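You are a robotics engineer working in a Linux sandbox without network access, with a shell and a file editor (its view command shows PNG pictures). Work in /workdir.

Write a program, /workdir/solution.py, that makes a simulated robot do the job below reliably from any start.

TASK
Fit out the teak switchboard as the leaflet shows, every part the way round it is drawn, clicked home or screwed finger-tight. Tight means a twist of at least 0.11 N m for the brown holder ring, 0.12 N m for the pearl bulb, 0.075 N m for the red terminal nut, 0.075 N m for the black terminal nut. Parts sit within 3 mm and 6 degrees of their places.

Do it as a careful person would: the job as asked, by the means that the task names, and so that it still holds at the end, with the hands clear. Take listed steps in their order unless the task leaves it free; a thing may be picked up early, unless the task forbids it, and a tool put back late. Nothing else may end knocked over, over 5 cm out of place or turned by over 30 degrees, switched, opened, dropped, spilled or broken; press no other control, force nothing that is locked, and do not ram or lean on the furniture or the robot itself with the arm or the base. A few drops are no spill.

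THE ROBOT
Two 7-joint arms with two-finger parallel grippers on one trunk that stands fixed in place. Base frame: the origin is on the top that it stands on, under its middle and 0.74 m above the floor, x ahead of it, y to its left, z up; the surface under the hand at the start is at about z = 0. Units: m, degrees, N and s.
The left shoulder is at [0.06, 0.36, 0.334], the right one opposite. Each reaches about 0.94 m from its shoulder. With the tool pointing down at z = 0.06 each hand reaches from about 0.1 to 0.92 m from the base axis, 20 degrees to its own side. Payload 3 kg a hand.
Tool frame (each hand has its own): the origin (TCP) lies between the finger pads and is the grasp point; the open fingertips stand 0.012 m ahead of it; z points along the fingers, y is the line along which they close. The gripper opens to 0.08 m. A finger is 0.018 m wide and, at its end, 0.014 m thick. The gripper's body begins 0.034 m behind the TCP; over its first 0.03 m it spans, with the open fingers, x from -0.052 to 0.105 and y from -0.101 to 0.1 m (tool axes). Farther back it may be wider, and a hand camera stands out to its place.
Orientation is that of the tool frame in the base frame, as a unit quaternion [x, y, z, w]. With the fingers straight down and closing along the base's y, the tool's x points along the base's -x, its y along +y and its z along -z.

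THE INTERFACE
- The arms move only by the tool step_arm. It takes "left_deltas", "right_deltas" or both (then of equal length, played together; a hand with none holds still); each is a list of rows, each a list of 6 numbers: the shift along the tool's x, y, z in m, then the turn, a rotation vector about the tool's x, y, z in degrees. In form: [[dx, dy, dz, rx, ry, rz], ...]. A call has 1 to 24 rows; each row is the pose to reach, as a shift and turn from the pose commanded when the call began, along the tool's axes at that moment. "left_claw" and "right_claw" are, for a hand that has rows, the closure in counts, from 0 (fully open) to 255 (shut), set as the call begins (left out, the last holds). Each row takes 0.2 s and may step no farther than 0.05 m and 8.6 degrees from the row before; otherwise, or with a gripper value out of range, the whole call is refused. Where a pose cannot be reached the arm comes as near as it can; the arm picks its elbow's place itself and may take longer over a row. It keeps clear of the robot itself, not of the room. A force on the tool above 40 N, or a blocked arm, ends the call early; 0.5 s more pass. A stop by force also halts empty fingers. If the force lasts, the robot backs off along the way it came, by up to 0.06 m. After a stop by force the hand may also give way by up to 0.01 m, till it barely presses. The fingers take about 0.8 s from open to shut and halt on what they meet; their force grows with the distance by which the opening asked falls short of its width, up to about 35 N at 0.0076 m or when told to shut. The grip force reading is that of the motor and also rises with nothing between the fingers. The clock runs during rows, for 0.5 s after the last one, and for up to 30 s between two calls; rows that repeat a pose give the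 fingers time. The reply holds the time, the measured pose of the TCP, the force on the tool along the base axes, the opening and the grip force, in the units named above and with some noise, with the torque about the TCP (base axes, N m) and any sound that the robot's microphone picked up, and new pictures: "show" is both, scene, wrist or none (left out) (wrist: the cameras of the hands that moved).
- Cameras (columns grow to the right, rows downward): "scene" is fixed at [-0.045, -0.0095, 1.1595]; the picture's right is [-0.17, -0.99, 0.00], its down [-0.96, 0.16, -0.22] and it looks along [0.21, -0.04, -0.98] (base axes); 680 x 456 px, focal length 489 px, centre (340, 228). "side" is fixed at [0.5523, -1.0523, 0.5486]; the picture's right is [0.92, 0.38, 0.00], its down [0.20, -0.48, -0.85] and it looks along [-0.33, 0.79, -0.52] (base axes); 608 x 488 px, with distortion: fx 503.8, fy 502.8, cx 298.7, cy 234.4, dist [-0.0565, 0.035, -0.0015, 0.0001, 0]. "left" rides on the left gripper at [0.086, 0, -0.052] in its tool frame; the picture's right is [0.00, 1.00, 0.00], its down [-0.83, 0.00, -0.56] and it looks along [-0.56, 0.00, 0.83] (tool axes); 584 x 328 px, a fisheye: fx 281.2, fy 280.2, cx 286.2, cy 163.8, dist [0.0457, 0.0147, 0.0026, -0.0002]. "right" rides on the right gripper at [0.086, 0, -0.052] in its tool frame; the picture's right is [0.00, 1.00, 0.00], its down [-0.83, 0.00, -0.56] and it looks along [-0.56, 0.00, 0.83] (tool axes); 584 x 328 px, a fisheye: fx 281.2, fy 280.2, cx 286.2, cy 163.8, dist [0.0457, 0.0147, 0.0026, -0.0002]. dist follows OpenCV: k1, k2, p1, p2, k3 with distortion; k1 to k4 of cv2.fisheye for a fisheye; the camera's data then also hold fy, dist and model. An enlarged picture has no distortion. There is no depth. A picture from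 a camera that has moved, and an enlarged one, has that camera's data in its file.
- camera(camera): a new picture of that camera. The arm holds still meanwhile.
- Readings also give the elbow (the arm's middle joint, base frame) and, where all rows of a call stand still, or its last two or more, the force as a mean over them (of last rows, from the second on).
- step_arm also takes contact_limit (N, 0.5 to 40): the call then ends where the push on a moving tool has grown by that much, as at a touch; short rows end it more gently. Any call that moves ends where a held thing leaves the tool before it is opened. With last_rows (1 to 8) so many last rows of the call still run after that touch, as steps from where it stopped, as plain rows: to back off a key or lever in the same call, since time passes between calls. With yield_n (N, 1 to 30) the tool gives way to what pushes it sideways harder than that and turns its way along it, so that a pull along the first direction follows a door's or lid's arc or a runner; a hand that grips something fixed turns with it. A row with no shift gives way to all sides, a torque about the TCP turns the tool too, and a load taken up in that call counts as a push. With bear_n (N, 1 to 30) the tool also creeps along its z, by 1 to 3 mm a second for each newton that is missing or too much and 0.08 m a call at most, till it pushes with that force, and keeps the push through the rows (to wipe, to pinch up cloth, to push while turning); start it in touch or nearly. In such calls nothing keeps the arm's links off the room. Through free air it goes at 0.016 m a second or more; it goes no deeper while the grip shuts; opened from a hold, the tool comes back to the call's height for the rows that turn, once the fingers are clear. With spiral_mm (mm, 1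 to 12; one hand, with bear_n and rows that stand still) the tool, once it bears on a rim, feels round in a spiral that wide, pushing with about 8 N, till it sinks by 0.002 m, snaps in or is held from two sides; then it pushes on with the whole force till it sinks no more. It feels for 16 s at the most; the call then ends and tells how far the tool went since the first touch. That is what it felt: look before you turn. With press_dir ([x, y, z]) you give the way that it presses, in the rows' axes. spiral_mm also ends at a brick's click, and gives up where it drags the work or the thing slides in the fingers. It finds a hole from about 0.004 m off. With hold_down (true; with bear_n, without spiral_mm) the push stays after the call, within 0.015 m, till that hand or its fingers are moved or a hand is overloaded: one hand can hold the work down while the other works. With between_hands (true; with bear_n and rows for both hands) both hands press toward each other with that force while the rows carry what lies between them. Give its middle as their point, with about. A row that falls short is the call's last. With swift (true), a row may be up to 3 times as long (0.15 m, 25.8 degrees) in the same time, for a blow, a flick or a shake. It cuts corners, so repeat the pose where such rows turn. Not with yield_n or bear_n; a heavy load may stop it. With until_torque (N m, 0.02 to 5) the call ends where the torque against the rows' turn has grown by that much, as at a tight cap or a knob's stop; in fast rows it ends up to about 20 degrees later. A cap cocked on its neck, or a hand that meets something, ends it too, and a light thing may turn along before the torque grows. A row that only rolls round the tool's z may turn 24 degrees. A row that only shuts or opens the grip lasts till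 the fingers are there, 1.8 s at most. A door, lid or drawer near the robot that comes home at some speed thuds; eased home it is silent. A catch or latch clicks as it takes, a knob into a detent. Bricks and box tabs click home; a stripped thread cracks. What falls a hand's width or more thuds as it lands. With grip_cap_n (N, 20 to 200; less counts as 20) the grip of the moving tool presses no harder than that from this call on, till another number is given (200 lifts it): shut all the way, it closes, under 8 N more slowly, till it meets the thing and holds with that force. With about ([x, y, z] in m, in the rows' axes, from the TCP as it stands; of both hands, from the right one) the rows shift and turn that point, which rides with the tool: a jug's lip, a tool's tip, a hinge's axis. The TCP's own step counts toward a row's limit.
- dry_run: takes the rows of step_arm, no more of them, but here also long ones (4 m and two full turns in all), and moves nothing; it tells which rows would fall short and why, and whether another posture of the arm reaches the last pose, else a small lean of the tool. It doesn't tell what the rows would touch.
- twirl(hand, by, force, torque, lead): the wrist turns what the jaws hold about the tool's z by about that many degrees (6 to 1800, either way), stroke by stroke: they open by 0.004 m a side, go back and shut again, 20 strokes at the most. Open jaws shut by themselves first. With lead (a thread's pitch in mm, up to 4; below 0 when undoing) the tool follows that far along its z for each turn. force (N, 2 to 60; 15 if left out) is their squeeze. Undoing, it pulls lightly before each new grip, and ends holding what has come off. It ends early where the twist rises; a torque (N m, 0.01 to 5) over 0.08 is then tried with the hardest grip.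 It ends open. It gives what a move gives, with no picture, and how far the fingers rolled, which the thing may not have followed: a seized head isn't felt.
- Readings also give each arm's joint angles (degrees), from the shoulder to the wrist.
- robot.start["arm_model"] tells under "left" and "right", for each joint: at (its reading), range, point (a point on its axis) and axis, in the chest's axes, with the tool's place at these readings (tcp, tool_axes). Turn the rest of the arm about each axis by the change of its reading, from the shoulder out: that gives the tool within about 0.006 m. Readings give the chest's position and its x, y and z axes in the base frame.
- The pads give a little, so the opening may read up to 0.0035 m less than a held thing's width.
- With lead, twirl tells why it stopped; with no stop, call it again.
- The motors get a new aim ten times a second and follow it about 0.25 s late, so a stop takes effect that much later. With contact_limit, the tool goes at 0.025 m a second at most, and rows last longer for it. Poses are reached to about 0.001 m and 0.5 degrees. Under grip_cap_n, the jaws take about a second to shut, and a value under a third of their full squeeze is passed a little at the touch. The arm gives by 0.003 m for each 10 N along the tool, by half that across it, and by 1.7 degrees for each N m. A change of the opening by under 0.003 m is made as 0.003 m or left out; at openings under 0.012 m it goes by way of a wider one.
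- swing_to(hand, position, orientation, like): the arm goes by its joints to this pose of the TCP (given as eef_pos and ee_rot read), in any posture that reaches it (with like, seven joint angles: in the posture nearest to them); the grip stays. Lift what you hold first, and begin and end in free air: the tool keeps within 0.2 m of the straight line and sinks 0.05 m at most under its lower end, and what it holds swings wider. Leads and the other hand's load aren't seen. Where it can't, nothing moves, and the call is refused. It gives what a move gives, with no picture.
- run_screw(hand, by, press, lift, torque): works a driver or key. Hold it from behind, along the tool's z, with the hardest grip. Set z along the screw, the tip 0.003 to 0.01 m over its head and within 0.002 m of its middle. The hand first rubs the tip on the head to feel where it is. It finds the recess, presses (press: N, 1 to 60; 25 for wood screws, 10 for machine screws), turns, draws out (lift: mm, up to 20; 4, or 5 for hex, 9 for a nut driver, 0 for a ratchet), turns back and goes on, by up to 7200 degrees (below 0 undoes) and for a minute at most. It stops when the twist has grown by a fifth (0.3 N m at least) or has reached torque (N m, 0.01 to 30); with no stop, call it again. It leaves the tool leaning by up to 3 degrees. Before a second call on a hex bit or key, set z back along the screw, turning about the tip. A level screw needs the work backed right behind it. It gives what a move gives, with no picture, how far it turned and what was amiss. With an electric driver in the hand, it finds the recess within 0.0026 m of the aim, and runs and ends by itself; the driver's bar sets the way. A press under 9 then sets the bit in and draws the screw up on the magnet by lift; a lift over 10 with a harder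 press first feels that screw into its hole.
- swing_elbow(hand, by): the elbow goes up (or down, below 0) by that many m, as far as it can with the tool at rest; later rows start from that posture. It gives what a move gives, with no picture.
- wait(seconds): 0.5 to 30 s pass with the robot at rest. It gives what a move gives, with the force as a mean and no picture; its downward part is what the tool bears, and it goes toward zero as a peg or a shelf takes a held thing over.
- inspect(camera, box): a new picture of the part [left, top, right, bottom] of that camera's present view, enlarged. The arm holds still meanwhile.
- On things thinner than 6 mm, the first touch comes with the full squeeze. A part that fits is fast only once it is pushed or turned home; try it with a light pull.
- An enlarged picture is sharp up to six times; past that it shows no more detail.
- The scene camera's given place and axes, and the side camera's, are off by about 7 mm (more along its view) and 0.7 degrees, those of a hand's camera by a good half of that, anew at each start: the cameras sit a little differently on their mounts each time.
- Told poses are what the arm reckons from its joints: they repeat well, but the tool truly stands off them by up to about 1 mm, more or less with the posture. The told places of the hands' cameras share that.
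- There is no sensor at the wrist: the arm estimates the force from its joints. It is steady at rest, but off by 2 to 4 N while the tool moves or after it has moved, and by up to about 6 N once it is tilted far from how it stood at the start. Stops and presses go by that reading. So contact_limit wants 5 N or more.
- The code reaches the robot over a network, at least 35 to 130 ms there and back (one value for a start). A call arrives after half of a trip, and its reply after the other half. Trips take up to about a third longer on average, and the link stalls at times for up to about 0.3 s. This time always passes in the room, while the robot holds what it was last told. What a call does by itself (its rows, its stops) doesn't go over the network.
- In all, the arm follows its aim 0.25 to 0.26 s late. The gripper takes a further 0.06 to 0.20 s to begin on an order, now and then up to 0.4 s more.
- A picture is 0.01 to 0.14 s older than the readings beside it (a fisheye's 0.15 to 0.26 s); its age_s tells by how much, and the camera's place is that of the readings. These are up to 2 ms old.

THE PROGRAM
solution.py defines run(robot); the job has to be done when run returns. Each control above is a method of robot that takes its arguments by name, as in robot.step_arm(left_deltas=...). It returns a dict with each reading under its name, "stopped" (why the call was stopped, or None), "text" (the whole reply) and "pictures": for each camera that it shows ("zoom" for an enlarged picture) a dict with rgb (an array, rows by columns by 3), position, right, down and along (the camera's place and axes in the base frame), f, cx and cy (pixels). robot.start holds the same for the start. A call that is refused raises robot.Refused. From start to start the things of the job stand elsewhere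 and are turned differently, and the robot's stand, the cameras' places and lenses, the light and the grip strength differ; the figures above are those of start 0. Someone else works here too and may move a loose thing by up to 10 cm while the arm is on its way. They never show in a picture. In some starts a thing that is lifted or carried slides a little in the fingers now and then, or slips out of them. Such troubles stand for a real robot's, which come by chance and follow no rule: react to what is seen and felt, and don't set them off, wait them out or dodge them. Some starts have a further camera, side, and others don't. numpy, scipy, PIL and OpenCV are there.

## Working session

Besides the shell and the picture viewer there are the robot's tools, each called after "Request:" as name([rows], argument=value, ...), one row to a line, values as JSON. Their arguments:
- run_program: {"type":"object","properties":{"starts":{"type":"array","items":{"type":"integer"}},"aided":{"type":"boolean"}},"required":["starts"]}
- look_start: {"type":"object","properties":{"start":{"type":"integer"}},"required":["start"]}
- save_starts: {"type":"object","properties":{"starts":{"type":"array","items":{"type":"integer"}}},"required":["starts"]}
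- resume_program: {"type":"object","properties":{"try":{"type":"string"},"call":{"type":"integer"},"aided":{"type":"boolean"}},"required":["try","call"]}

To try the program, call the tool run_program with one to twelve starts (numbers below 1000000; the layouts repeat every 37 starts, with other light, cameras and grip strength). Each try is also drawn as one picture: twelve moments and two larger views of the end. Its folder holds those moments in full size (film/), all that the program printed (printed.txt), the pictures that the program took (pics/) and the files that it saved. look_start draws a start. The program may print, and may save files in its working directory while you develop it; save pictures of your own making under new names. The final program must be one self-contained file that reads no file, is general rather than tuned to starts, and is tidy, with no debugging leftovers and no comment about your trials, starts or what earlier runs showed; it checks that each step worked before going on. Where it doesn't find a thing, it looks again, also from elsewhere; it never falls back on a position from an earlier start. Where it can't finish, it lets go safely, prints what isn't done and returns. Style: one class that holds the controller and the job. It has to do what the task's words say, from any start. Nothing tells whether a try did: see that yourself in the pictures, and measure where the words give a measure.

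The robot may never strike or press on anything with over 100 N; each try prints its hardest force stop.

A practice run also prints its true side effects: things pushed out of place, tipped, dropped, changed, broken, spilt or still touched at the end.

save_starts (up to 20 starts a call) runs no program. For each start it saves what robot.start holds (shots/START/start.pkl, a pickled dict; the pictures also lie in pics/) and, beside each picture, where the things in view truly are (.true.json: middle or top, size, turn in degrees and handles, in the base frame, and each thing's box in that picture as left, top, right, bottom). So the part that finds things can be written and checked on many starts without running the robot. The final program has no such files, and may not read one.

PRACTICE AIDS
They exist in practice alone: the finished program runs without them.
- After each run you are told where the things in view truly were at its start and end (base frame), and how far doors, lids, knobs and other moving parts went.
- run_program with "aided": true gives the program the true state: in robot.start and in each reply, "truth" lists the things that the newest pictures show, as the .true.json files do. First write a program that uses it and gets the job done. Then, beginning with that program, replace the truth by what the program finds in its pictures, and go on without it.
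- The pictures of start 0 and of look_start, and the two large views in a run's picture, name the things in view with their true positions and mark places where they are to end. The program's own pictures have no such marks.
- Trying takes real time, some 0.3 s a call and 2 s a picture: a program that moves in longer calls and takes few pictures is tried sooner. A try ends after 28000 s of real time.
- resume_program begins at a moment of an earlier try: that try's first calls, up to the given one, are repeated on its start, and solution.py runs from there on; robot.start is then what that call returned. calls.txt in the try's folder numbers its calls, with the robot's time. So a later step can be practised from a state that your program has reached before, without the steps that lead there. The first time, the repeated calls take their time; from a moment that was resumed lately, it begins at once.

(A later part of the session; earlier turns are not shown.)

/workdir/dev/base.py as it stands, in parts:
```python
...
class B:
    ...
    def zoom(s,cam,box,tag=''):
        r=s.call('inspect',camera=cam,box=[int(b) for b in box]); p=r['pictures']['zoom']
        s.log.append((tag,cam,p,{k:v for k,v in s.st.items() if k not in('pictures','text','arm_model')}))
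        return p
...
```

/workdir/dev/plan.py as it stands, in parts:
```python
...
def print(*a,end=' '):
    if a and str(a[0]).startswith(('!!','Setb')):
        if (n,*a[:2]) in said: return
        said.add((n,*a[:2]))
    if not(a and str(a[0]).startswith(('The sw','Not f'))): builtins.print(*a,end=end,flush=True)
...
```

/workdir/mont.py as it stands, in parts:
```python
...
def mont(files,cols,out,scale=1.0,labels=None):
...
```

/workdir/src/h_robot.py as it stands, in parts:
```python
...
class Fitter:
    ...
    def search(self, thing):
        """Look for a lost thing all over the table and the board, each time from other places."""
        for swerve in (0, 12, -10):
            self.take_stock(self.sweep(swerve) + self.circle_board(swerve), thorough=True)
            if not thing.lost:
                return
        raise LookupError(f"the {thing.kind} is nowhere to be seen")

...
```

```bash
cd /workdir
cut -c1-200 runs/013_start32/log.txt | grep -v "   rest" | sed -n '/PICK fuse/,$p' | head -70; echo ======; cut -c1-200 runs/013_start13/log.txt | sed -n '/PICK blue cap/,$p' | head -30
```

```text
[167 p50 354s] PICK fuse carrier left fit 1.0 cpu 62
[170 p52 357s]   measured err [-0.4  0.5  0. ] yaw -0 tilt 0
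[172 p53 360s]   measured err [-0.   0.7  0. ] yaw -0 tilt 0
[175 p53 366s]   took left 39.1 lean 0 [ -2  17  30 147 -27  19 -65]
   held [-10.   -0.2   6.2] 15.4 0.82
[177 p54 368s]   load err [-0.6 -4.7 -4.9] yaw -0 tilt 0
   board [-0.   1.2] 0.72
[179 p54 376s]    step_arm bear it sank and bears again, or is held from two sides []  [415.5  58.1  87.8] 39.1
[180 p54 392s]    step_arm bear it sank and bears again, or is held from two sides []  [416.   61.1  86.6] 39.1
[181 p54 394s]    step_arm  the force on the tool changed by as much as was asked []  [415.6  60.6  86.9] 39.1
   held [ 0.3 -0.2 -4.2] 10.1 0.8
[183 p55 396s]   load err [-1.1  0.2 -0.8] yaw 0 tilt 15
   board [0.2 1.1] 0.7
[185 p55 403s]    step_arm bear the force on the tool passed its limit at 40 N (the readings are from after the stop) []  [416.1  60.4  88.1] 39.1
[186 p55 413s]    step_arm bear it sank and bears again, or is held from two sides []  [415.2  63.   85.9] 39.1
[187 p55 414s]    step_arm  the force on the tool changed by as much as was asked []  [415.2  63.   86.2] 39.1
   held [-1.2  0.3  0.9] -0.6 0.86
[189 p56 416s]   load err [-0.7 -1.4 -1.1] yaw 1 tilt 25
   board [-0.1  1.7] 0.81
[191 p56 427s]    step_arm bear it sank and bears again, or is held from two sides []  [415.4  63.4  85.8] 39.1
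[192 p56 432s]    step_arm bear it sank and bears again, or is held from two sides []  [415.   64.1  85.6] 39.1
[193 p56 433s]    step_arm  the force on the tool changed by as much as was asked []  [415.   63.9  85.9] 39.1
Setback: the fuse carrier does not click home.
[196 p57 439s] hunt 0s black nut:NONE
   held [-1.6 -0.4  3.5] -8.8 0.85
[197 p58 439s]   load err [-3.8 -5.3 -2.2] yaw -0 tilt 25
[199 p58 444s]   let go [533.7 400.4   0. ] off [ 0.4  0.1 -0.6] [ -70   49   56  128  -45   43 -101]
[201 p58 448s] PICK fuse carrier left fit 0.6 cpu 65
[203 p59 451s] hunt 0s black nut:NONE
[204 p60 451s]   measured err [-0.9  1.1  0. ] yaw -0 tilt 0
[206 p61 454s]   measured err [-0.9  1.2  0. ] yaw -1 tilt 0
[209 p61 459s]   took left 13.3 lean 0 [-52  25  41 138 -39  26  -6]
   held [ 0.4  0.6 -0.1] 0.7 0.82
[211 p62 462s]   load err [-2.2  1.1  0.7] yaw 0 tilt 0
   board [-1.6  0.3] 0.91
[213 p62 468s]    step_arm bear it sank and bears again, or is held from two sides ['heard: snap']  [414.6  48.   77.2] 13.3
[213 p62 468s]   let go [414.   48.8  41.8] off [-0.  -0.2  0.5] [ -6  23  42 140 -38  26  68]
[215 p62 471s] PICK blue capacitor left fit 3.1 cpu 67
Setback: the left hand did not get through: it fell short.
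[216 p62 477s] PICK blue capacitor left fit 3.2 cpu 68
Setback: the left hand did not get through: it fell short.
[217 p62 483s] PICK blue capacitor left fit 3.1 cpu 69
Setback: the left hand did not get through: it fell short.
[220 p62 488s] PICK blue capacitor left move 2.8 cpu 71
[224 p63 502s] hunt 0s black nut:NONE
[225 p64 502s]   measured 
   ink 23 0.13
[225 p64 502s]   measured 
[229 p65 507s]   measured 
[232 p65 513s]   took left 28.9 lean 27 [ 31  58  46  93 -17  42  97]
[234 p66 517s] hunt 1s black nut:NONE grey capacitor:NONE
   held [ 6.2  0.  -3.3] 1.2 0.93
[235 p67 517s]   load 
[237 p67 523s]    step_arm  the force on the tool changed by as much as was asked []  [191.9  95.1  38.5] 28.9
Setback: the blue capacitor met something on its way down.
[240 p68 529s] hunt 1s black nut:NONE grey capacitor:NONE
   held [-0.1  0.2 -0.1] 0.0 0.91
[241 p69 529s]   load 
[243 p69 534s]    step_arm  the force on the tool changed by as much as was asked []  [537.7 398.   38.3] 28.9
Setback: the blue capacitor met something on its way down.
[246 p70 540s] hunt 0s black nut:NONE
   held [ 0.2 -0.4 -0.2] -0.2 0.77
[247 p71 540s]   load 
[249 p71 545s]    step_arm  the force on the tool changed by as much as was asked []  [186.7  95.4  38.1] 28.9
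Setback: the blue capacitor met something on its way down.
[252 p72 551s] hunt 0s black nut:NONE
   held [-0.6 -0.   0.1] 0.1 0.89
[253 p73 551s]   load 
[255 p73 556s]    step_arm  the force on the tool changed by as much as was asked []  [534.3 395.3  38.2] 28.9
Setback: the blue capacitor met something on its way down.
======
[406 p122 1076s] PICK blue capacitor right move 2.3 cpu 95
   rest [2.3 2.3] 0 0.64
[411 p124 1089s]   measured 
   ink 101 0.43
   rest [-0. -0.] 0 0.63
[411 p124 1089s]   measured 
   rest [3.4 0.1] 0 0.63
[414 p125 1093s]   measured 
[417 p125 1100s]   took right 28.7 lean 0 [ 12  25 -33 134  31  27 -57]
   held [ 8.9  0.1 -6.4] -0.7 0.85
[421 p127 1108s]   load 
[423 p127 1113s]    step_arm  the force on the tool changed by as much as was asked []  [454.5  53.6  38.1] 28.7
Setback: the blue capacitor met something on its way down.
   held [-0.3  0.3  0.1] -0.7 0.79
[427 p129 1119s]   load 
[429 p129 1124s]    step_arm  the force on the tool changed by as much as was asked []  [445.9  44.9  38. ] 28.7
Setback: the blue capacitor met something on its way down.
   held [ 0.4 -1.5 -0.1] 0.7 0.75
[434 p131 1133s]   load 
[436 p131 1138s]    step_arm  the force on the tool changed by as much as was asked []  [463.6  45.6  37.7] 28.7
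Setback: the blue capacitor met something on its way down.
   held [-0.4  1.5 -0. ] -0.9 0.8
[440 p133 1145s]   load 
[442 p133 1150s]    step_arm  the force on the tool changed by as much as was asked []  [281.7  79.8  37.7] 28.7
Setback: the blue capacitor met something on its way down.
   held [ 0.7 -1.2  0.3] -0.0 0.82
[446 p135 1157s]   load 
[448 p135 1161s]    step_arm  the force on the tool changed by as much as was asked []  [296.4  79.8  37.9] 28.7
Setback: the blue capacitor met something on its way down.
   held [0.3 0.9 0.1] -0.1 0.77
```

```bash
cd /workdir; cat src/b_shapes.py
```

```text
# ---------------------------------------------------------------- the things of the job

UPRIGHT = np.eye(4)


def pinch(height, width, across=None):
    """A hold on a part: the pads' height on it, its width there and the closing line's heading.

    A round part has no heading: it can be held any way round. Each frame has the closing line for its y axis.
    """
    headings = range(0, 360, 15) if across is None else (across, across + 180)
    return Record(frames=np.array([shift(z=height * MM) @ turn(z=angle - 90) for angle in headings]),
                  width=width * MM, flat=across is not None)


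def endwise(corners):
    """The hold between the foot and the top of a part that lies on its side."""
    bottom, top = corners[:, 2].min(), corners[:, 2].max()
    middle = shift(*corners[corners[:, 2] == bottom, :2].mean(0), (bottom + top) / 2)
    return Record(frames=np.array([middle @ turn(x=90), middle @ turn(x=-90)]), width=top - bottom, flat=False)


def grounded(form, pose, level=0.0):
    """The pose raised or lowered till the shape touches a level."""
    return shift(z=level - carry(pose, form.corners)[:, 2].min()) @ pose


def part(colour, solids, marks=(), *, stands=0, lies=90, holds=(), spare_holds=(),
         period, alike=None, ink=(), ink_sign=1):
    """A loose part, known by its colour; it leans by `stands` on its foot and by `lies` on its side.

    holds suit fitting it and spare_holds moving it about. It looks the same after a turn by
    `period` (0: any turn), its outline after a turn by `alike`; the ink spots, lighter
    (ink_sign 1) or darker (-1) than their face, tell those turns apart.
    """
    spots = skin([body for body in solids if body.colour == colour], 5 * MM)
    for patch in marks:
        if patch.colour == "open":
            spots = spots[np.linalg.norm(spots[:, :2], axis=1) > patch.corners[:, 0].max()]
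    form = shape(solids, marks, colour=colour, spots=spots[::1 + len(spots) // 120],
                 holds=list(holds), spare_holds=list(spare_holds), period=period,
                 alike=period if alike is None else alike, ink=np.array(ink) * MM, ink_sign=ink_sign)
    form.spare_holds.append(endwise(form.corners))
    sides = [turn(x=lies) @ turn(z=angle) for angle in range(0, form.alike or 90, 90)]
    form.attitudes = [grounded(form, pose) for pose in (turn(x=stands), *sides, turn(x=180))]
    form.leanings = [grounded(form, turn(x=angle) @ side) for side in sides for angle in (-55, -30, 40)]
    return form


def switch_module(colour):
    rocker = [solid(colour, MM * np.array([(x, end * y, z) for x in (-8.6, 8.6)
                                           for y, z in ((0, 32), (17, 32), (0, 33.1), (17, 35.2))]))
              for end in (1, -1)]
    return part(colour, [prism("slate", 0, 24, 20.6, 40.6), pillow(colour, 24, 33, 24.6, 44.6, 1.3), *rocker],
                lies=85, holds=[pinch(35, 44.6, 90)], period=180,
                spare_holds=[pinch(31, 44.6, 90), pinch(31, 24.6, 0), pinch(10, 40.6, 90), pinch(10, 20.6, 0)])


def square_module(solids, marks, ink):
    return part("white", [prism("slate", 0, 24, 40.6, 40.6), *solids], marks, lies=85,
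                holds=[pinch(35, 44.6, 90), pinch(35, 44.6, 0)], period=360, alike=90, ink=ink, ink_sign=-1,
                spare_holds=[pinch(z, width, across) for z, width in ((31, 44.6), (10, 40.6)) for across in (0, 90)])


def pilot_light(colour):
    return part(colour, [prism("black", 0, 23, 15.6), prism("grey", 23, 26, 20.8),
                         lathe(colour, (26, 18), (34.3, 18), (37.4, 12.2))],
                lies=84, holds=[pinch(33.4, 20.8)], spare_holds=[pinch(29, 20.8), pinch(10, 15.6)], period=0)


def terminal_nut(colour):
    return part(colour, [lathe(colour, (0, 16), (12.8, 16), (15, 9))],
                holds=[pinch(12, 16)], spare_holds=[pinch(12, 16), pinch(3, 16)], period=0)


def capacitor(colour, diameter):
    return part(colour, [lathe(colour, (0, diameter), (49, diameter), (50, diameter - 2))],
                [mark("olive", section(50.2, diameter - 4))],
                holds=[pinch(38, diameter)], spare_holds=[pinch(35, diameter), pinch(15, diameter)],
                period=180, alike=0, ink=[(x, y, 50.4) for x in np.linspace(-1.8, 1.8, 7) for y in (-4, 4)])


def blot(x, y, z, half):
    return [(x + dx, y + dy, z) for dx in np.linspace(-half, half, 7) for dy in np.linspace(-half, half, 7)]


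PINS = (((0, 11), 7, 1), ((9.5, -11), 5, 6), ((-9.5, -11), 5, 6))        # place, diameter, height of the tip

SHAPES = {
    "red switch": switch_module("red"),
    "white switch": switch_module("white"),
    "green switch": switch_module("green"),
    "regulator": square_module(
        [pillow("white", 24, 33, 44.6, 44.6, 1.3), prism("grey", 33, 42.6, 6)], [],
        [spot for angle in np.radians(np.linspace(-45, 225, 6))
         for spot in blot(16 * np.cos(angle), 16 * np.sin(angle), 33, 2.2)]),
    "outlet": square_module(
        [prism("white", 24, 33, 44.6, 44.6)],
        [mark(None, section(33, 44.6, 44.6))] + [mark("black", section(33, size + 0.9, at=at)) for at, size, _ in PINS],
        [spot for at, _, _ in PINS for spot in blot(*at, 33, 1.8)]),
    "fuse carrier": part(
        "white", [prism("grey", 0, 16, 14.8, 44.8), pillow("white", 16, 20, 23, 54, 1), pillow("white", 20, 36, 13, 40, 2.4)],
        holds=[pinch(32, 13, 0), pinch(32, 40, 90)], period=180,
        spare_holds=[pinch(34, 13, 0), pinch(34, 40, 90), pinch(18, 54, 90), pinch(18, 23, 0)]),
    "orange pilot light": pilot_light("orange"),
    "blue pilot light": pilot_light("blue"),
    "red nut": terminal_nut("red"),
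    "black nut": terminal_nut("black"),
    "grey capacitor": capacitor("grey", 27),
    "blue capacitor": capacitor("blue", 30),
    "knob": part(
        "black", [lathe("black", (0, 24), (14.8, 24), (16.2, 21.6))],
        holds=[pinch(12.5, 24)], spare_holds=[pinch(12.5, 24), pinch(3.5, 24)],
        period=360, alike=0, ink=[(x, y, 16.4) for x in (-0.4, 0, 0.4) for y in np.linspace(3, 9.5, 8)]),
    "tester": part(
        "yellow", [pillow("yellow", 20.4, 44.4, 40, 40, 4.2)]
        + [lathe("brass", (tip, size - 2), (tip + 1, size), (20.4, size), at=at) for at, size, tip in PINS],
        holds=[pinch(34, 40, 0), pinch(34, 40, 90)], spare_holds=[pinch(32.4, 40, 0), pinch(32.4, 40, 90)],
        stands=12.8, period=360, ink=[spot for x in (-11.3, 0, 11.3) for spot in blot(x, 7.7, 44.4, 2)], ink_sign=-1),
    "holder ring": part(
        "brown", [lathe("brown", (0, 49), (15, 49), (16, 47))], [mark("open", section(16, 38.5))],
        holds=[pinch(12, 49)], spare_holds=[pinch(12, 49), pinch(4, 49)], period=0),
    "bulb": part(
        "white", [lathe("grey", (0, 11), (6.3, 26), (24.4, 26)), lathe("white", (24.4, 26), (34, 28.4)),
                  lathe("white", *[(50.8 + 22.5 * np.sin(a), 45 * np.cos(a)) for a in np.radians(np.arange(-48, 90, 12))])],
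        lies=78, holds=[pinch(50.8, 45)], spare_holds=[pinch(50.8, 45)], period=0),
    "square rest": part("wood", [prism("wood", 0, 24, 46, 46)],
                        [mark(None, section(24, 46, 46)), mark("open", section(24, 32, 32))], period=90),
    "round rest": part("wood", [prism("wood", 0, 24, 48)],
                       [mark(None, section(24, 48)), mark("open", section(24, 28))], period=0),
}


def seat(kind, x, y, z, mouth, **thread):
    """Where a part belongs on the board: its foot's place, and the height at which the foot enters.

    A thread has a pitch (mm), a length over which the part is turned, and a finger-tight torque (N m).
    """
    return Record(kind=kind, pose=shift(x * MM, y * MM, z * MM), depth=(mouth - z) * MM,
                  thread=Record(**thread) if thread else None)


# In the order of the leaflet's steps.
SEATS = (
    seat("red switch", -75, -40, -24, 0),
    seat("white switch", -37, -40, -24, 0),
    seat("green switch", 1, -40, -24, 0),

    seat("regulator", 52, -40, -24, 0),
    seat("outlet", 118, -40, -24, 0),

    seat("fuse carrier", -128, 36, 0, 16),
    seat("fuse carrier", -84, 36, 0, 16),
    seat("orange pilot light", -141, -40, -23, 0),
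    seat("blue pilot light", -108, -40, -23, 0),

    seat("red nut", 52, 56, 6.3, 16, pitch=0.8, length=5 * MM, torque=0.12),
    seat("black nut", 52, 18, 6.3, 16, pitch=0.8, length=5 * MM, torque=0.12),
    seat("grey capacitor", 97, 36, 0, 14),
    seat("blue capacitor", 137, 36, 0, 14),

    seat("tester", 118, -40, -11.4, 8),
    seat("knob", 52, -40, 10, 19),

    seat("holder ring", -12, 36, 9.2, 34, pitch=2.0, length=6 * MM, torque=0.2),
    seat("bulb", -12, 36, 9.5, 34, pitch=3.6, length=9.5 * MM, torque=0.2),
)

BOARD_HEIGHT = 41.8 * MM
OPENINGS = ([section(0, 16.2, at=(x, -40)) for x in (-141, -108)]
            + [section(0, 21.6, 41.6, at=(x, -40)) for x in (-75, -37, 1)]
            + [section(0, 41.6, 41.6, at=(x, -40)) for x in (52, 118)])
BOARD = shape(
    [prism(None, -42, 0, 320, 160), prism(None, -42, -36, 354, 22),
     prism("white", 0, 6, 60, at=(-12, 36)), prism("brass", 6, 34, 37, at=(-12, 36)),
     prism("grey", 0, 14, 33.8, at=(97, 36)), prism("grey", 0, 14, 36.8, at=(137, 36))]
    + [prism("white", 0, 15.7, 26.5, 56.6, at=(x, 36)) for x in (-128, -84)]
    + [prism("grey", 0, 6, 18, at=(52, y)) for y in (18, 56)] + [prism("brass", 6, 15, 5, at=(52, y)) for y in (18, 56)],
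    [mark(None, corners) for corners in (
        section(0, 320, 160), *OPENINGS, *(section(0.2, 18, 5, at=(x, -12.5)) for x in (-141, -108, -75, 1)),
        *(section(15.7, *size, at=(x, 36)) for x in (-128, -84) for size in ((16.1, 45.9), (26.5, 56.6))),
        section(32.7, 27.7, at=(-12, 36)), section(14, 29.5, at=(97, 36)), section(14, 32.5, at=(137, 36)),
        section(14, 33.8, at=(97, 36)), section(14, 36.8, at=(137, 36)))])

TABLE = prism(None, -60, -42, 1160, 800, at=(0, 20))

# The leaflet's frame has its origin in the middle of its lower edge; y points away from the reader.
LEAFLET_SHEET = MM * np.array([(210, 128.5, 232), (-210, 128.5, 232), (-210, 0, 4), (210, 0, 4)])
LEAFLET = shape([solid(None, LEAFLET_SHEET - (0, 0, MM), section(0, 420, 260, at=(0, 130)))], [mark(None, LEAFLET_SHEET)])
BEHIND_LEAFLET = prism(None, 0, 1500, 3000, 500, at=(0, 490))

# The robot: what stands on the table in the base frame, and a hand in its tool frame.
TRUNK = [prism(None, 0, 40, 90), prism(None, 0, 115, 120, 50, at=(-25, 0)), prism(None, 0, 1500, 300, 40, at=(-145, 0))]
ARM_FOOT = [lathe(None, (0, 150), (110, 130)), prism(None, 0, 120, 130, 170, at=(-90, 0)), prism(None, 0, 420, 128)]
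PALM = [solid(None, section(-34, 38, 202, 8), section(-95, 63, 206, 12), section(-126, 63, 206, 12)),
        prism(None, -92, -45, 26, 38, at=(-40, 0)),
        solid(None, MM * np.array([(x, y, z) for y in (-16, 16) for x, z in ((76, -59), (96, -45), (106, -61), (86, -75))])),
        solid(None, MM * np.array([(x, y, z) for y in (-6, 6) for x, z in ((30, -98), (30, -84), (86, -72), (86, -58))])),
        prism(None, -290, -100, 100)]
PAD_AHEAD = 3 * MM                      # the middle of the pads lies this far ahead of the tool's origin


def fingers(opening):
    """Both fingers at an opening given in metres."""
    return [solid(None, *(section(z, width, outer - inner, at=(0, side * (opening / MM + inner + outer) / 2))
                          for z, width, inner, outer in piece))
            for side in (1, -1)
            for piece in (((12, 18, 0, 12), (-6, 18, 0, 18)), ((-6, 18, 5, 18), (-24, 21, 10, 26), (-38, 21, 8, 27)))]
```

```bash
cd /workdir; cat > dev/sum.py <<'E'
"""sum.py RUN: what stands out in the logs of a batch"""
import sys,glob,re,numpy as np
def vec(l,k=0): return np.array([float(x) for x in re.findall(r'\[([-\d. e]+)\]',l)[k].split()])
for f in sorted(glob.glob(f'/workdir/runs/{sys.argv[1]}_start*/log.txt'),key=lambda s:int(re.findall(r'start(\d+)',s)[0])):
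    print('==',f.split('/')[-2]); kind='';at='';last=None
    for l in open(f):
        l=l.rstrip(); m=re.match(r'\[(\d+) p(\d+) ',l)
        if m: at=f'{m[1]}/p{m[2]}'
        if 'PICK' in l: kind=re.search(r'PICK (.*) (left|right)',l)[1]; hand=l.split(kind)[1].split()[:2]
        out=None
        if l.startswith('   held') and (np.abs(vec(l)).max()>2.5 or abs(float(l.split()[-2]))>3 or float(l.split()[-1])<.6): out=l.strip()
        elif ' err [' in l and np.abs(vec(l)).max()>2.5: out=l.split('s]')[1].strip()
        elif l.startswith('   board') and (np.abs(vec(l)).max()>1.5): out=l.strip()
        elif 'let go' in l and np.abs(vec(l,1)).max()>2.5: out='let go off '+str(vec(l,1))
        elif 'passed its limit' in l: out='FORCE'+('' if 'bear' in l else ' (plain)')
        elif 'heard' in l and ("['heard: snap']" not in l or 'bear' not in l): out=re.search(r"heard.*'",l)[0]
        elif 'bear' in l and 'heard' not in l and kind not in('holder ring','bulb'): out='no click'
        elif l.startswith(('Setback','Stopped','Traceback','Not fitted','real')) or 'Error' in l: out=l[:130]
        elif 'hunt' in l and 'NONE' in l: out='NONE '+','.join(re.findall(r'([a-z]+ ?[a-z]*):NONE',l))
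        if out and out!=last: print(f'  {at} {kind}: {out}')
        if out: last=out
E
python dev/sum.py 013 | cut -c1-150
```

```text
== 013_start0
  110/p38 regulator: NONE s regulator
  146/p47 outlet: NONE square rest
  229/p68 blue pilot light: NONE s bulb
  321/p91 blue capacitor: held [ 8.8  0.1 -5.2] -1.5 0.85
  326/p92 blue capacitor: let go off [ 0.2 -0.1  5.9]
  338/p95 tester: Setback: the right hand has no free way.
  428/p118 bulb: real 1895 cpu 89 MB 234
== 013_start1
  90/p33 regulator: NONE pilot light,pilot light
  139/p47 outlet: NONE fuse carrier,pilot light,pilot light
  220/p76 fuse carrier: NONE fuse carrier
  255/p86 orange pilot light: Setback: the orange pilot light is not where it seemed to be.
  298/p106 orange pilot light: Setback: the fingers met something on their way to the orange pilot light.
  323/p113 orange pilot light: FORCE
  357/p122 blue pilot light: FORCE (plain)
  377/p128 black nut: Setback: the black nut is not where it seemed to be.
  554/p184 bulb: real 2180 cpu 114 MB 262
== 013_start2
  180/p59 fuse carrier: let go off [-0.2 -0.4  5.5]
  208/p67 orange pilot light: FORCE
  307/p91 blue capacitor: held [ 7.6 -0.2 -5.5] -1.4 0.84
  311/p92 blue capacitor: let go off [ 0.4 -0.4  6.2]
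  376/p110 knob: heard: snap, pop'
  377/p110 knob: heard: snap'
  413/p118 bulb: real 1883 cpu 79 MB 233
== 013_start3
  82/p30 white switch: NONE white switch
  139/p45 regulator: Setback: the left hand did not get through: it fell short.
  185/p56 fuse carrier: NONE s bulb
  247/p72 orange pilot light: FORCE
  312/p89 black nut: no click
  341/p96 blue capacitor: held [ 4.5 -0.6 -5.8] -1.5 0.75
  345/p97 blue capacitor: let go off [-0.  -0.2  6.2]
  444/p124 bulb: Setback: the bulb met something on its way down.
  465/p130 bulb: real 1993 cpu 102 MB 232
== 013_start5
  110/p38 outlet: Setback: the left hand did not get through: it fell short.
  232/p70 black nut: held [ 2.7 -0.   0.6] -0.2 1.0
  282/p84 blue capacitor: held [ 7.6 -0.  -6. ] -1.7 0.78
  286/p85 blue capacitor: let go off [0.2 0.5 6.7]
  429/p126 bulb: real 1911 cpu 92 MB 235
== 013_start6
  157/p50 fuse carrier: Setback: the right hand did not get through: it fell short.
  179/p53 fuse carrier: held [0.7 0.  1.9] -4.1 0.78
  203/p60 fuse carrier: NONE fuse carrier
  220/p64 orange pilot light: NONE s bulb
  238/p69 blue pilot light: Setback: the blue pilot light is not where it seemed to be.
  345/p105 blue capacitor: held [ 7.7 -0.5 -5.6] -1.8 0.86
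  349/p106 blue capacitor: let go off [-0.  -0.7  6.5]
  434/p129 bulb: NONE s bulb
  446/p132 bulb: real 1951 cpu 104 MB 234
== 013_start13
  67/p27 red switch: Setback: the red switch is not where it seemed to be.
  286/p94 fuse carrier: NONE fuse carrier
  417/p125 blue capacitor: held [ 8.9  0.1 -6.4] -0.7 0.85
  423/p127 blue capacitor: Setback: the blue capacitor met something on its way down.
  472/p143 blue capacitor: Stopped: no way to go on was found.
  478/p145 blue capacitor: Setback: the blue capacitor met something on its way down.
  496/p151 blue capacitor: Not fitted: blue capacitor, tester, knob, holder ring, bulb.
  496/p151 blue capacitor: real 1924 cpu 112 MB 234
== 013_start32
  44/p20 red switch: Setback: the right hand did not get through: it fell short.
  175/p53 fuse carrier: held [-10.   -0.2   6.2] 15.4 0.82
  177/p54 fuse carrier: load err [-0.6 -4.7 -4.9] yaw -0 tilt 0
  179/p54 fuse carrier: no click
  181/p54 fuse carrier: held [ 0.3 -0.2 -4.2] 10.1 0.8
  185/p55 fuse carrier: FORCE
  186/p55 fuse carrier: no click
  189/p56 fuse carrier: board [-0.1  1.7] 0.81
  191/p56 fuse carrier: no click
  193/p56 fuse carrier: Setback: the fuse carrier does not click home.
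  196/p57 fuse carrier: NONE black nut
  196/p57 fuse carrier: held [-1.6 -0.4  3.5] -8.8 0.85
  197/p58 fuse carrier: load err [-3.8 -5.3 -2.2] yaw -0 tilt 25
  203/p59 fuse carrier: NONE black nut
  211/p62 fuse carrier: board [-1.6  0.3] 0.91
  215/p62 blue capacitor: Setback: the left hand did not get through: it fell short.
  224/p63 blue capacitor: NONE black nut
  234/p66 blue capacitor: NONE black nut,grey capacitor
  234/p66 blue capacitor: held [ 6.2  0.  -3.3] 1.2 0.93
  237/p67 blue capacitor: Setback: the blue capacitor met something on its way down.
  240/p68 blue capacitor: NONE black nut,grey capacitor
  243/p69 blue capacitor: Setback: the blue capacitor met something on its way down.
  246/p70 blue capacitor: NONE black nut
  249/p71 blue capacitor: Setback: the blue capacitor met something on its way down.
  252/p72 blue capacitor: NONE black nut
  255/p73 blue capacitor: Setback: the blue capacitor met something on its way down.
  258/p74 blue capacitor: NONE black nut
  261/p75 blue capacitor: Setback: the blue capacitor met something on its way down.
  264/p76 blue capacitor: NONE black nut
  267/p77 blue capacitor: Setback: the blue capacitor met something on its way down.
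  267/p77 blue capacitor: Stopped: no way to go on was found.
  270/p78 blue capacitor: NONE black nut
  273/p79 blue capacitor: Setback: the blue capacitor met something on its way down.
  273/p79 blue capacitor: Setback: the left hand did not get through: it fell short.
  278/p80 blue capacitor: NONE black nut
  281/p81 blue capacitor: Setback: the blue capacitor met something on its way down.
  284/p82 blue capacitor: NONE black nut
  287/p83 blue capacitor: Setback: the blue capacitor met something on its way down.
  287/p83 blue capacitor: Not fitted: fuse carrier, orange pilot light, blue pilot light, red nut, black nut, grey capacitor, blue capacitor, tester, 
  287/p83 blue capacitor: real 1057 cpu 85 MB 242
```

```bash
cd /workdir; cat src/c_edges.py; ls runs/013_start32/pics | sed -n 1,8p; ls runs/013_start32
```

```text
# ---------------------------------------------------------------- fitting shapes to edges

COARSE = 4                              # pixels to a cell of a depth picture
FAR = 2.0                               # the depth of what is not there


def picture_pose(picture):
    """The pose of a camera as the robot tells it."""
    u, _, vt = np.linalg.svd(np.column_stack([picture["right"], picture["down"], picture["along"]]))
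    pose = shift(*picture["position"])
    pose[:3, :3] = u @ vt
    return pose


def make_view(picture):
    """A picture without distortion, ready for measuring in."""
    rgb = cv2.GaussianBlur(np.asarray(picture["rgb"], np.uint8), (0, 0), 0.8)
    told = picture_pose(picture)
    return Record(rgb=rgb, f=picture["f"], centre=np.array([picture["cx"], picture["cy"]]) - 0.5,
                  size=np.array(rgb.shape[1::-1]), told=told, pose=told, depth=None)


def project(view, points):
    """Pixels of points that are given in the camera's frame."""
    return points[..., :2] / np.maximum(points[..., 2:], 1e-3) * view.f + view.centre


def rays_of(view, pixels):
    """The rays through some pixels, in the camera's frame and of unit depth."""
    return np.concatenate([(pixels - view.centre) / view.f, np.ones_like(pixels[..., :1])], -1)


def sample(image, pixels):
    pixels = np.asarray(pixels, np.float32)
    return cv2.remap(image, pixels[..., 0], pixels[..., 1], cv2.INTER_LINEAR, borderMode=cv2.BORDER_REPLICATE) / 1.0


def depth_of(view, scenery):
    """A coarse picture of the depth at which the nearest of some placed bodies lies."""
    depth = np.full(view.size[::-1] // COARSE + 1, FAR, np.float32)
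    rays = FAR * rays_of(view, COARSE * (np.indices(depth.shape)[::-1].transpose(1, 2, 0) + 0.5))
    for solids, pose in scenery:
        seen = inverse(view.pose) @ pose
        for body in solids:
            cells = np.clip(project(view, carry(seen, body.corners)) / COARSE, 0, depth.shape[::-1]).astype(int)
            window = np.s_[cells[:, 1].min():cells[:, 1].max() + 1, cells[:, 0].min():cells[:, 0].max() + 1]
            enter, leave = pierce(inverse(seen)[:3, 3], rays[window] @ seen[:3, :3], body)
            depth[window] = np.minimum(depth[window], FAR * np.where(enter < leave, enter, 1))
    return cv2.erode(depth, np.ones((3, 3)))


def in_sight(view, ahead):
    """Which points of the camera's frame lie in the picture and before the known scenery."""
    pixels = project(view, ahead)
    shown = (pixels > 3).all(1) & (pixels < view.size - 4).all(1) & (ahead[:, 2] > 0.02)
    if view.depth is not None:
        columns, rows = (pixels[shown] / COARSE).astype(int).T
        shown[shown] = ahead[shown, 2] < 1.02 * view.depth[rows, columns]
    return shown


def hidden(points, eye, body):
    """Which points a convex body hides from the eye, all in the body's frame."""
    rays = eye - points
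    along = np.clip(((body.middle - points) * rays).sum(1) / (rays * rays).sum(1), 0, 1)
    near = np.linalg.norm(points + along[:, None] * rays - body.middle, axis=1) < body.radius
    if near.any():
        enter, leave = pierce(points[near], rays[near], body, -0.15 * MM)
        near[near] = enter < leave
    return near


def visible(view, form, seen, points):
    """Which points on a shape show when its pose in the camera's frame is `seen`."""
    keep, eye = in_sight(view, carry(seen, points)), inverse(seen)[:3, 3]
    for body in form.solids:
        keep[keep] = ~hidden(points[keep], eye, body)
    return keep


def beads(corners, spacing):
    """Evenly spaced points on a closed polygon, and its direction at each."""
    sides = np.roll(corners, -1, 0) - corners
    lengths = np.linalg.norm(sides, axis=1)
    ends = np.cumsum(lengths)
    count = max(8, int(ends[-1] / spacing))
    way = (np.arange(count) + 0.5) * ends[-1] / count
    side = np.searchsorted(ends, way)
    direction = unit(sides[side])
    return corners[side] + direction * (way - ends[side] + lengths[side])[:, None], direction


def outline(view, form, seen, spacing):
    """Visible edge points of a shape whose pose in the camera's frame is `seen`.

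    Returns the points in the shape's frame, their pixels and the edges' normals in the picture.
    """
    eye = inverse(seen)[:3, 3]
    loops = [spot.corners for spot in form.marks if unit(eye - spot.corners[0])[2] > 0.15]
    for body in form.solids:
        if body.colour:
            pixels = project(view, carry(seen, body.corners)).astype(np.float32)
            loops.append(body.corners[cv2.convexHull(pixels, returnPoints=False)[:, 0]])
    if not loops:
        return np.zeros((0, 3)), np.zeros((0, 2)), np.zeros((0, 2))
    points, directions = map(np.vstack, zip(*(beads(loop, spacing) for loop in loops)))
    pixels, keep = project(view, carry(seen, points)), visible(view, form, seen, points)
    along = unit(project(view, carry(seen, points + 1e-4 * directions)) - pixels)
    return points[keep], pixels[keep], np.column_stack([along[keep, 1], -along[keep, 0]])


def find_edges(view, pixels, normals, reach):
    """The offset along each normal of the likeliest edge within reach, and its contrast."""
    steps = np.arange(-np.ceil(reach) - 2, np.ceil(reach) + 3)
    line = pixels[:, None] + steps[None, :, None] * normals[:, None]
    beside = normals[:, None, ::-1] * (1, -1)
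    profile = sum(sample(view.rgb, line + side * beside) for side in (-2, 0, 2)) / 3
    slope = np.linalg.norm(profile[:, 2:] - profile[:, :-2], axis=2)
    contrast = slope / (profile[:, 1:-1].mean(2) + 40)
    peak = (slope[:, 1:-1] >= slope[:, :-2]) & (slope[:, 1:-1] > slope[:, 2:])
    merit = peak * np.sqrt(np.minimum(contrast[:, 1:-1], 0.6)) * np.exp(-0.5 * (steps[2:-2] / reach) ** 2)
    best = merit.argmax(1) + 1
    rows = np.arange(len(best))
    before, top, after = (slope[rows, best + k] for k in (-1, 0, 1))
    fraction = np.clip(0.5 * (before - after) / np.minimum(before - 2 * top + after, -1e-6), -0.5, 0.5)
    return steps[best + 1] + fraction, contrast[rows, best] * (merit.max(1) > 0)


def fit_edges(views, form, place, spreads, reaches, spacing=1.2 * MM, start=None):
    """Adjust the numbers of `place` until the shape's edges lie on those of the pictures.

    place(numbers, view) is the shape's pose in that camera's frame; spreads say how far each
    number may plausibly be from zero. Returns the numbers and the share of edge points that fit.
    """
    spreads = np.asarray(spreads, float)
    numbers = np.zeros(len(spreads)) if start is None else np.array(start, float)
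    support = 0.0
    for reach in reaches:
        matches = []
        for view in views:
            seen = place(numbers, view)
            points, pixels, normals = outline(view, form, seen, spacing)
            if len(points):
                span = max(2.0, reach * view.f / np.median(carry(seen, points)[:, 2]))
                offsets, contrast = find_edges(view, pixels, normals, span)
                matches.append(Record(view=view, points=points, normals=normals, contrast=contrast,
                                      goals=pixels + offsets[:, None] * normals, span=np.full(len(points), span)))
        if sum(len(match.points) for match in matches) < 12:
            return numbers, 0.0

        def misfit(trial):
            return np.concatenate([
                ((project(m.view, carry(place(trial, m.view), m.points)) - m.goals) * m.normals).sum(1)
                for m in matches])

        contrast = np.concatenate([match.contrast for match in matches])
        span = np.concatenate([match.span for match in matches])
        errors = misfit(numbers)
        slopes = np.column_stack([(misfit(numbers + 1e-3 * step) - errors) / 1e-3 for step in np.diag(spreads)])
        change = np.zeros(len(spreads))
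        for scale in (0.6, 0.4, 0.3, 0.25):
            weights = np.clip(contrast / 0.15, 0, 1) ** 2 / (1 + ((errors + slopes @ change) / (scale * span)) ** 2) ** 2
            weighted = slopes.T * (weights / (scale * span) ** 2)
            change = -np.linalg.solve(weighted @ slopes + np.eye(len(spreads)), weighted @ errors + numbers / spreads)
        numbers = numbers + change * spreads
        support = np.mean((np.abs(errors + slopes @ change) < 0.5 * span) * np.clip((contrast - 0.03) / 0.05, 0, 1))
    return numbers, support
000_left.json
000_left.png
000_right.json
000_right.png
000_scene.json
000_scene.png
000_side.json
000_side.png
calls.txt
film
film.png
log.txt
pics
printed.txt
solution.py
```

```bash
cd /workdir; cat src/d_parts.py
```

```text
# ---------------------------------------------------------------- finding the parts

# Ranges of hue, saturation and brightness (the table's is 1), and how softly they end.
TINTS = {
    "red": ((-10, 8), (0.35, 1), (0.4, 9)),
    "orange": ((15, 27), (0.6, 1), (0.8, 9)),
    "yellow": ((38, 54), (0.5, 1), (0.5, 9)),
    "green": ((115, 160), (0.22, 1), (0.4, 9)),
    "blue": ((200, 235), (0.3, 1), (0.3, 9)),
    "brown": ((6, 22), (0.22, 0.65), (0, 1.1)),
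    "wood": ((24, 36), (0.35, 0.8), (0.3, 9)),
    "white": ((-99, 399), (0, 0.16), (1.25, 9)),
    "black": ((-99, 399), (0, 0.18), (0, 0.6)),
    "grey": ((-99, 399), (0, 0.4), (0, 9)),
}
TINT_SOFTNESS = (5, 0.1, 0.25)
BEARINGS = 8                            # edges are sorted into so many directions
LIKELY = 0.45                           # the least merit of a part that counts as found


def study(view, table, cast):
    """Add to a view its maps of edges by direction and, at half size, of tints.

    table tells which cells of the depth picture show the table; cast is the camera's grey.
    """
    rgb = view.rgb / np.float32(cast)
    cells = cv2.resize(rgb.mean(2), table.shape[::-1], interpolation=cv2.INTER_AREA)
    cells[~table] = np.median(cells[table] if table.any() else cells)
    light = cv2.resize(cv2.medianBlur(np.clip(cells, 8, 255).astype(np.uint8), 61), tuple(view.size // 2))
    hsv = cv2.cvtColor(cv2.resize(rgb, tuple(view.size // 2), interpolation=cv2.INTER_AREA) / light[..., None], cv2.COLOR_RGB2HSV)
    hsv[..., 0] = (hsv[..., 0] + 60) % 360 - 60
    view.tints = {}
    for colour, ranges in TINTS.items():
        low, high = np.float32(ranges).T
        inside = cv2.split(np.minimum(hsv - low, high - hsv) / np.float32(TINT_SOFTNESS))
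        view.tints[colour] = np.uint8(255 * np.clip(1 + np.minimum.reduce(inside), 0, 1))
    across, down = (cv2.Sobel(rgb, -1, *order, scale=0.25) / (rgb.mean(2, keepdims=True) + 40) for order in ((1, 0), (0, 1)))
    even, odd = (across ** 2 - down ** 2).sum(2), 2 * (across * down).sum(2)
    edges = []
    for angle in np.arange(BEARINGS) * 2 * np.pi / BEARINGS:
        sharp = np.sqrt(np.maximum(2 * (even * np.cos(angle) + odd * np.sin(angle)) - np.hypot(even, odd), 0))
        edges.append(cv2.GaussianBlur(np.uint8(255 * np.clip(sharp / 0.07 - 0.5, 0, 1)), (0, 0), 0.8))
    view.edges = np.dstack(edges)


def likeness(view, form, pose, shifts):
    """How well a view bears out a part at each shift from a pose, and what share of the part it shows."""
    seen = inverse(view.pose) @ pose
    share = in_sight(view, carry(seen, form.spots)).mean()
    spots = project(view, carry(seen, form.spots[visible(view, form, seen, form.spots)])) if share > 0.2 else []
    if len(spots) < 5:
        return np.zeros(len(shifts)), 0.0
    _, pixels, normals = outline(view, form, seen, 2.5 * MM)
    bearings = np.rint(np.arctan2(normals[:, 1], normals[:, 0]) / np.pi * BEARINGS).astype(int) % BEARINGS
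    middle = carry(pose, form.middle)
    moves = glimpse(view, middle + shifts[:, None])[0] - glimpse(view, middle)[0]

    def index(places, scale):
        return np.rint(places / scale).astype(int) @ (1, view.size[0] // scale)

    edges = view.edges.take(BEARINGS * (index(pixels, 1) + index(moves, 1)) + bearings, mode="clip")
    tints = view.tints[form.colour].take(index(spots - 0.5, 2) + index(moves, 2), mode="clip")
    return edges.sum(1) / (255 * len(pixels) + 1) * np.minimum(tints.mean(1) / 120, 1), share


def best_nearby(views, form, pose, reach, step=1 * MM):
    """The merit of a part within reach of a pose by all the views together, and the pose that has it."""
    count = int(reach / step + 0.5)
    shifts = step * np.mgrid[-count:count + 1, -count:count + 1, 0:1].reshape(3, -1).T
    total, weight = np.zeros(len(shifts)), 0.0
    for view in views:
        merits, share = likeness(view, form, pose, shifts)
        total, weight = total + share ** 2 * merits, weight + share ** 2
    return total.max() / max(weight, 0.5), shift(*shifts[total.argmax()]) @ pose


def ground_point(view, pixel, height):
    """Where the ray through a pixel comes down to a height."""
    ray = view.pose[:3, :3] @ rays_of(view, np.asarray(pixel, float))
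    return view.pose[:3, 3] + ray * (height - view.pose[2, 3]) / min(ray[2], -0.05)


def leads(view, form, unexplained):
    """Pixels at which a patch of a part's colour has edges about it."""
    scale = view.f / view.pose[2, 3] / 2
    busy = cv2.resize(view.edges.max(2), tuple(view.size // 2), interpolation=cv2.INTER_AREA) * unexplained / 255
    tinted = view.tints[form.colour] * unexplained / 255
    busy, tinted = (cv2.GaussianBlur(image, (0, 0), 0.35 * form.radius * scale) for image in (busy, tinted))
    strength = tinted * np.sqrt(busy)
    size = 2 * int(0.6 * form.radius * scale) + 1
    peaks = np.argwhere((strength == cv2.dilate(strength, np.ones((size, size)))) & (tinted > 0.06) & (busy > 0.08))
    return [2 * peak[::-1] + 0.5 for peak in sorted(peaks, key=lambda peak: -strength[tuple(peak)])[:8]]


def spins(form, pose):
    """The turn about the vertical after which a part shows the same outline again (0: any turn)."""
    return form.alike if abs(pose[2, 2]) > 0.999 else 360


def guess_poses(view, form, pixel, stances):
    """The likeliest poses of a part whose colour shows at a pixel, best first, with their merits."""
    guesses = []
    for stance in stances:
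        for angle in range(0, spins(form, stance) or 1, 10 if form.radius > 0.025 else 20):
            pose = turn(z=angle) @ stance
            middle = carry(pose, form.spots.mean(0))
            pose = shift(*ground_point(view, pixel, middle[2]) - middle) @ pose
            guesses.append(best_nearby([view], form, pose, 0.55 * form.radius, 1.6 * MM))
    return sorted(guesses, key=lambda guess: -guess[0])


def fit_resting(views, form, pose, reaches=(3, 2, 1.2), loose=0.0):
    """Like fit_pose, for a part that can only slide and spin; `loose` lets it rise and lean as well."""
    middle = carry(pose, form.middle)

    def moved(numbers):
        return shift(*numbers[:3] * MM) @ about(middle, turn(*numbers[3:])) @ pose

    spin = 8 if spins(form, pose) else 0
    numbers, support = fit_edges(views, form, lambda numbers, view: inverse(view.pose) @ moved(numbers),
                                 np.maximum((5, 5, loose / 2, loose, loose, spin), 1e-3), np.array(reaches) * MM, 1.5 * MM)
    return moved(numbers), support


def sighting(views, kind, pose, loose=0.0):
    """What the views make of a guess at a part."""
    form = SHAPES[kind]
    views = [view for view in views if glimpse(view, carry(pose, form.middle))[1]]
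    merit, pose = best_nearby(views, form, pose, 6 * MM)
    if merit > 0.25:
        fitted = fit_resting(views, form, pose, (6, 5, 4, 3, 2, 1.2) if loose else (2.5, 1.5), loose)[0]
        merit, pose = max((merit, pose), best_nearby(views, form, fitted, 1 * MM, 0.5 * MM), key=lambda fit: fit[0])
    shadowy = form.colour == "black"            # shadows pass for black things, so these have to fit better
    return Record(kind=kind, pose=pose, loose=loose, merit=merit ** (1.7 if shadowy else 1))


def sightings(views, kind, stances, loose):
    """All the places at which the views might show a kind of part."""
    form, found, tried = SHAPES[kind], [], []
    for view in views:
        for pixel in leads(view, form, view.unexplained):
            if sum(np.linalg.norm(ground_point(view, pixel, spot[2]) - spot) < 0.7 * form.radius for spot in tried) < 2:
                guesses = guess_poses(view, form, pixel, stances)[:1 + len(stances) // 2]
                tried += [carry(guesses[0][1], form.spots.mean(0))] * (2 if guesses[0][0] > LIKELY + 0.1 else 1)
                found += [sighting(views, kind, pose, loose) for merit, pose in guesses if merit > 0.3]
    return found


def middle_of(thing):
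    return carry(thing.pose, SHAPES[thing.kind].middle)


def share_out(found, kinds):
    """A likely sighting, or None, for each of the kinds, and no two at one place."""
    places = []
    for one in sorted(found, key=lambda one: -one.merit):
        if one.merit > LIKELY:
            same = [place for place in places if np.linalg.norm((middle_of(place[0]) - middle_of(one))[:2])
                    < 0.75 * max(SHAPES[thing.kind].radius for thing in (place[0], one))]
            if not same:
                places.append([])
            (same[0] if same else places[-1]).append(one)
    table = [[next((one for one in place if one.kind == kind), None) for place in places] for kind in kinds]
    merits = np.array([[one.merit if one else 0 for one in row] for row in table]).reshape(len(kinds), len(places))
    columns = dict(zip(*linear_sum_assignment(-merits ** 2)))
    return [table[row][columns[row]] if row in columns else None for row in range(len(kinds))]


def lowest(thing):
    return carry(thing.pose, SHAPES[thing.kind].corners)[:, 2].min()


def turned_over(thing, change):
    """The pose in which a thing would rest where it is after a turn about its own axes."""
    form = SHAPES[thing.kind]
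    centre = form.spots.mean(0)
    pose = thing.pose @ about(centre * (0, 0, 1), change)
    if thing.loose:
        return pose
    up = max((attitude[2, :3] for attitude in form.attitudes), key=lambda up: up @ pose[2, :3])
    axis = np.cross(up, pose[2, :3])
    righting = turn(*unit(axis) * np.degrees(np.arcsin(min(np.linalg.norm(axis), 1))))
    return grounded(form, pose @ about(centre, righting), lowest(thing))


def read_ink(views, form, pose):
    """The pose of a part spun till its ink lies where the views show it, and how clearly that spin wins."""
    angles = np.arange(0, form.period, min(form.alike, 90) or 1)
    spots = carry_each(np.array([pose @ turn(z=angle) for angle in angles]), form.ink)
    scores = np.zeros(len(angles))
    for view in views:
        seen = inverse(view.pose) @ pose
        if unit(inverse(seen)[:3, 3] - form.ink[0])[2] > 0.25 and glimpse(view, spots)[1].all():
            shades = sample(view.rgb[..., 1], glimpse(view, spots)[0]).mean(1)
            scores += form.ink_sign * np.log((shades + 10) / (np.median(shades) + 10)) / len(views)
    best = angles[scores.argmax()]
    offsets = wrap(angles - best, form.period)
    weights = np.maximum(scores - 0.5 * scores.max(), 0) * (np.abs(offsets) < 45) + 1e-9 * (offsets == 0)
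    return pose @ turn(z=best + np.average(offsets, weights=weights)), scores.max() - scores[np.abs(offsets) > 45].max()


def fit_held(view, form, tool, held):
    """The pose of a held part in the tool's frame, allowing for its having slid between the pads."""
    def moved(numbers):
        return shift(*numbers[:3] * MM) @ turn(y=numbers[3]) @ held

    def place(numbers, view):
        return inverse(view.pose) @ tool @ moved(numbers)

    numbers, support = fit_edges([view], form, place, (1, 0.5, 0.3, 0.5), MM * np.array([2.5, 2, 1.2, 1]))
    if support < 0.8:
        slid = max((fit_edges([view], form, place, (3, 0.5, 3, 5), MM * np.array([4, 3, 2, 1.2, 1]), start=(0, 0, sunk, swung))
                    for sunk in (-3, 1, 5, 9) for swung in (-10, 0, 10)), key=lambda fit: fit[1])
        if slid[1] > support + 0.15:
            numbers, support = slid
    return moved(numbers), support
```

```bash
cd /workdir; ls runs/013_start32/pics | grep zoom | sed -n '1,3p;105,112p'; cat mont.py; sed -n 1,5p runs/013_start32/calls.txt | cut -c1-200; cat runs/013_start32/pics/054_zoom.json 2>/dev/null | head -30
```

```text
005_zoom.json
005_zoom.png
008_zoom.json
202_zoom.json
202_zoom.png
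207_zoom.json
207_zoom.png
214_zoom.json
214_zoom.png
221_zoom.json
221_zoom.png
import sys, cv2, numpy as np
def mont(files,cols,out,scale=1.0,labels=None):
    ims=[cv2.imread(f) if isinstance(f,str) else f for f in files]
    ims=[cv2.resize(i,None,fx=scale,fy=scale,interpolation=cv2.INTER_AREA if scale<1 else cv2.INTER_CUBIC) for i in ims]
    h=max(i.shape[0] for i in ims); w=max(i.shape[1] for i in ims)
    rows=(len(ims)+cols-1)//cols
    M=np.zeros((rows*h,cols*w,3),np.uint8)
    for k,i in enumerate(ims):
        M[k//cols*h:k//cols*h+i.shape[0],k%cols*w:k%cols*w+i.shape[1]]=i
        if labels: cv2.putText(M,str(labels[k]),(k%cols*w+3,k//cols*h+14),0,0.5,(0,255,255),1)
    cv2.imwrite(out,M)
if __name__=='__main__':
    mont(sys.argv[4:],int(sys.argv[2]),sys.argv[1],float(sys.argv[3]),[f.split('/')[-1][:-4] for f in sys.argv[4:]])
1 4.9 s step_arm
2 8.3 s step_arm
3 12.9 s step_arm
4 13.0 s inspect
5 15.0 s step_arm
{"position": [0.4916, -0.0358, 0.2852], "right": [0.3633, -0.9317, -0.0005], "down": [-0.7687, -0.3, 0.565], "along": [-0.5265, -0.2049, -0.8251], "f": 478.1, "cx": 293.5, "cy": 383.5, "age_s": 0.225}
```

```bash
cd /workdir; cat > dev/z.py <<'E'
"""z.py OUT COLS SCALE RUN_start:p,p,... : montage of the p-th enlarged pictures"""
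import sys,glob; sys.path.insert(0,'/workdir')
from mont import mont
import cv2
def zooms(run): return sorted(glob.glob(f'/workdir/runs/{run}/pics/*zoom.png'),key=lambda f:int(f.split('/')[-1].split('_')[0]))
if __name__=='__main__':
    fs=[];ls=[]
    for a in sys.argv[4:]:
        r,ps=a.split(':'); r=r.replace('_','_start'); Z=zooms(r)
        for p in ps.split(','):
            im=cv2.imread(Z[int(p)-1]); s=float(sys.argv[3])/max(im.shape); fs.append(cv2.resize(im,None,fx=s,fy=s,interpolation=cv2.INTER_AREA)); ls.append(f'{r} p{p}')
    mont(fs,int(sys.argv[2]),'/workdir/v/'+sys.argv[1]+'.png',1.0,ls)
E
python dev/z.py r13a 3 480 013_32:53,54,55,64,65,67
```

```text
(no output)
```

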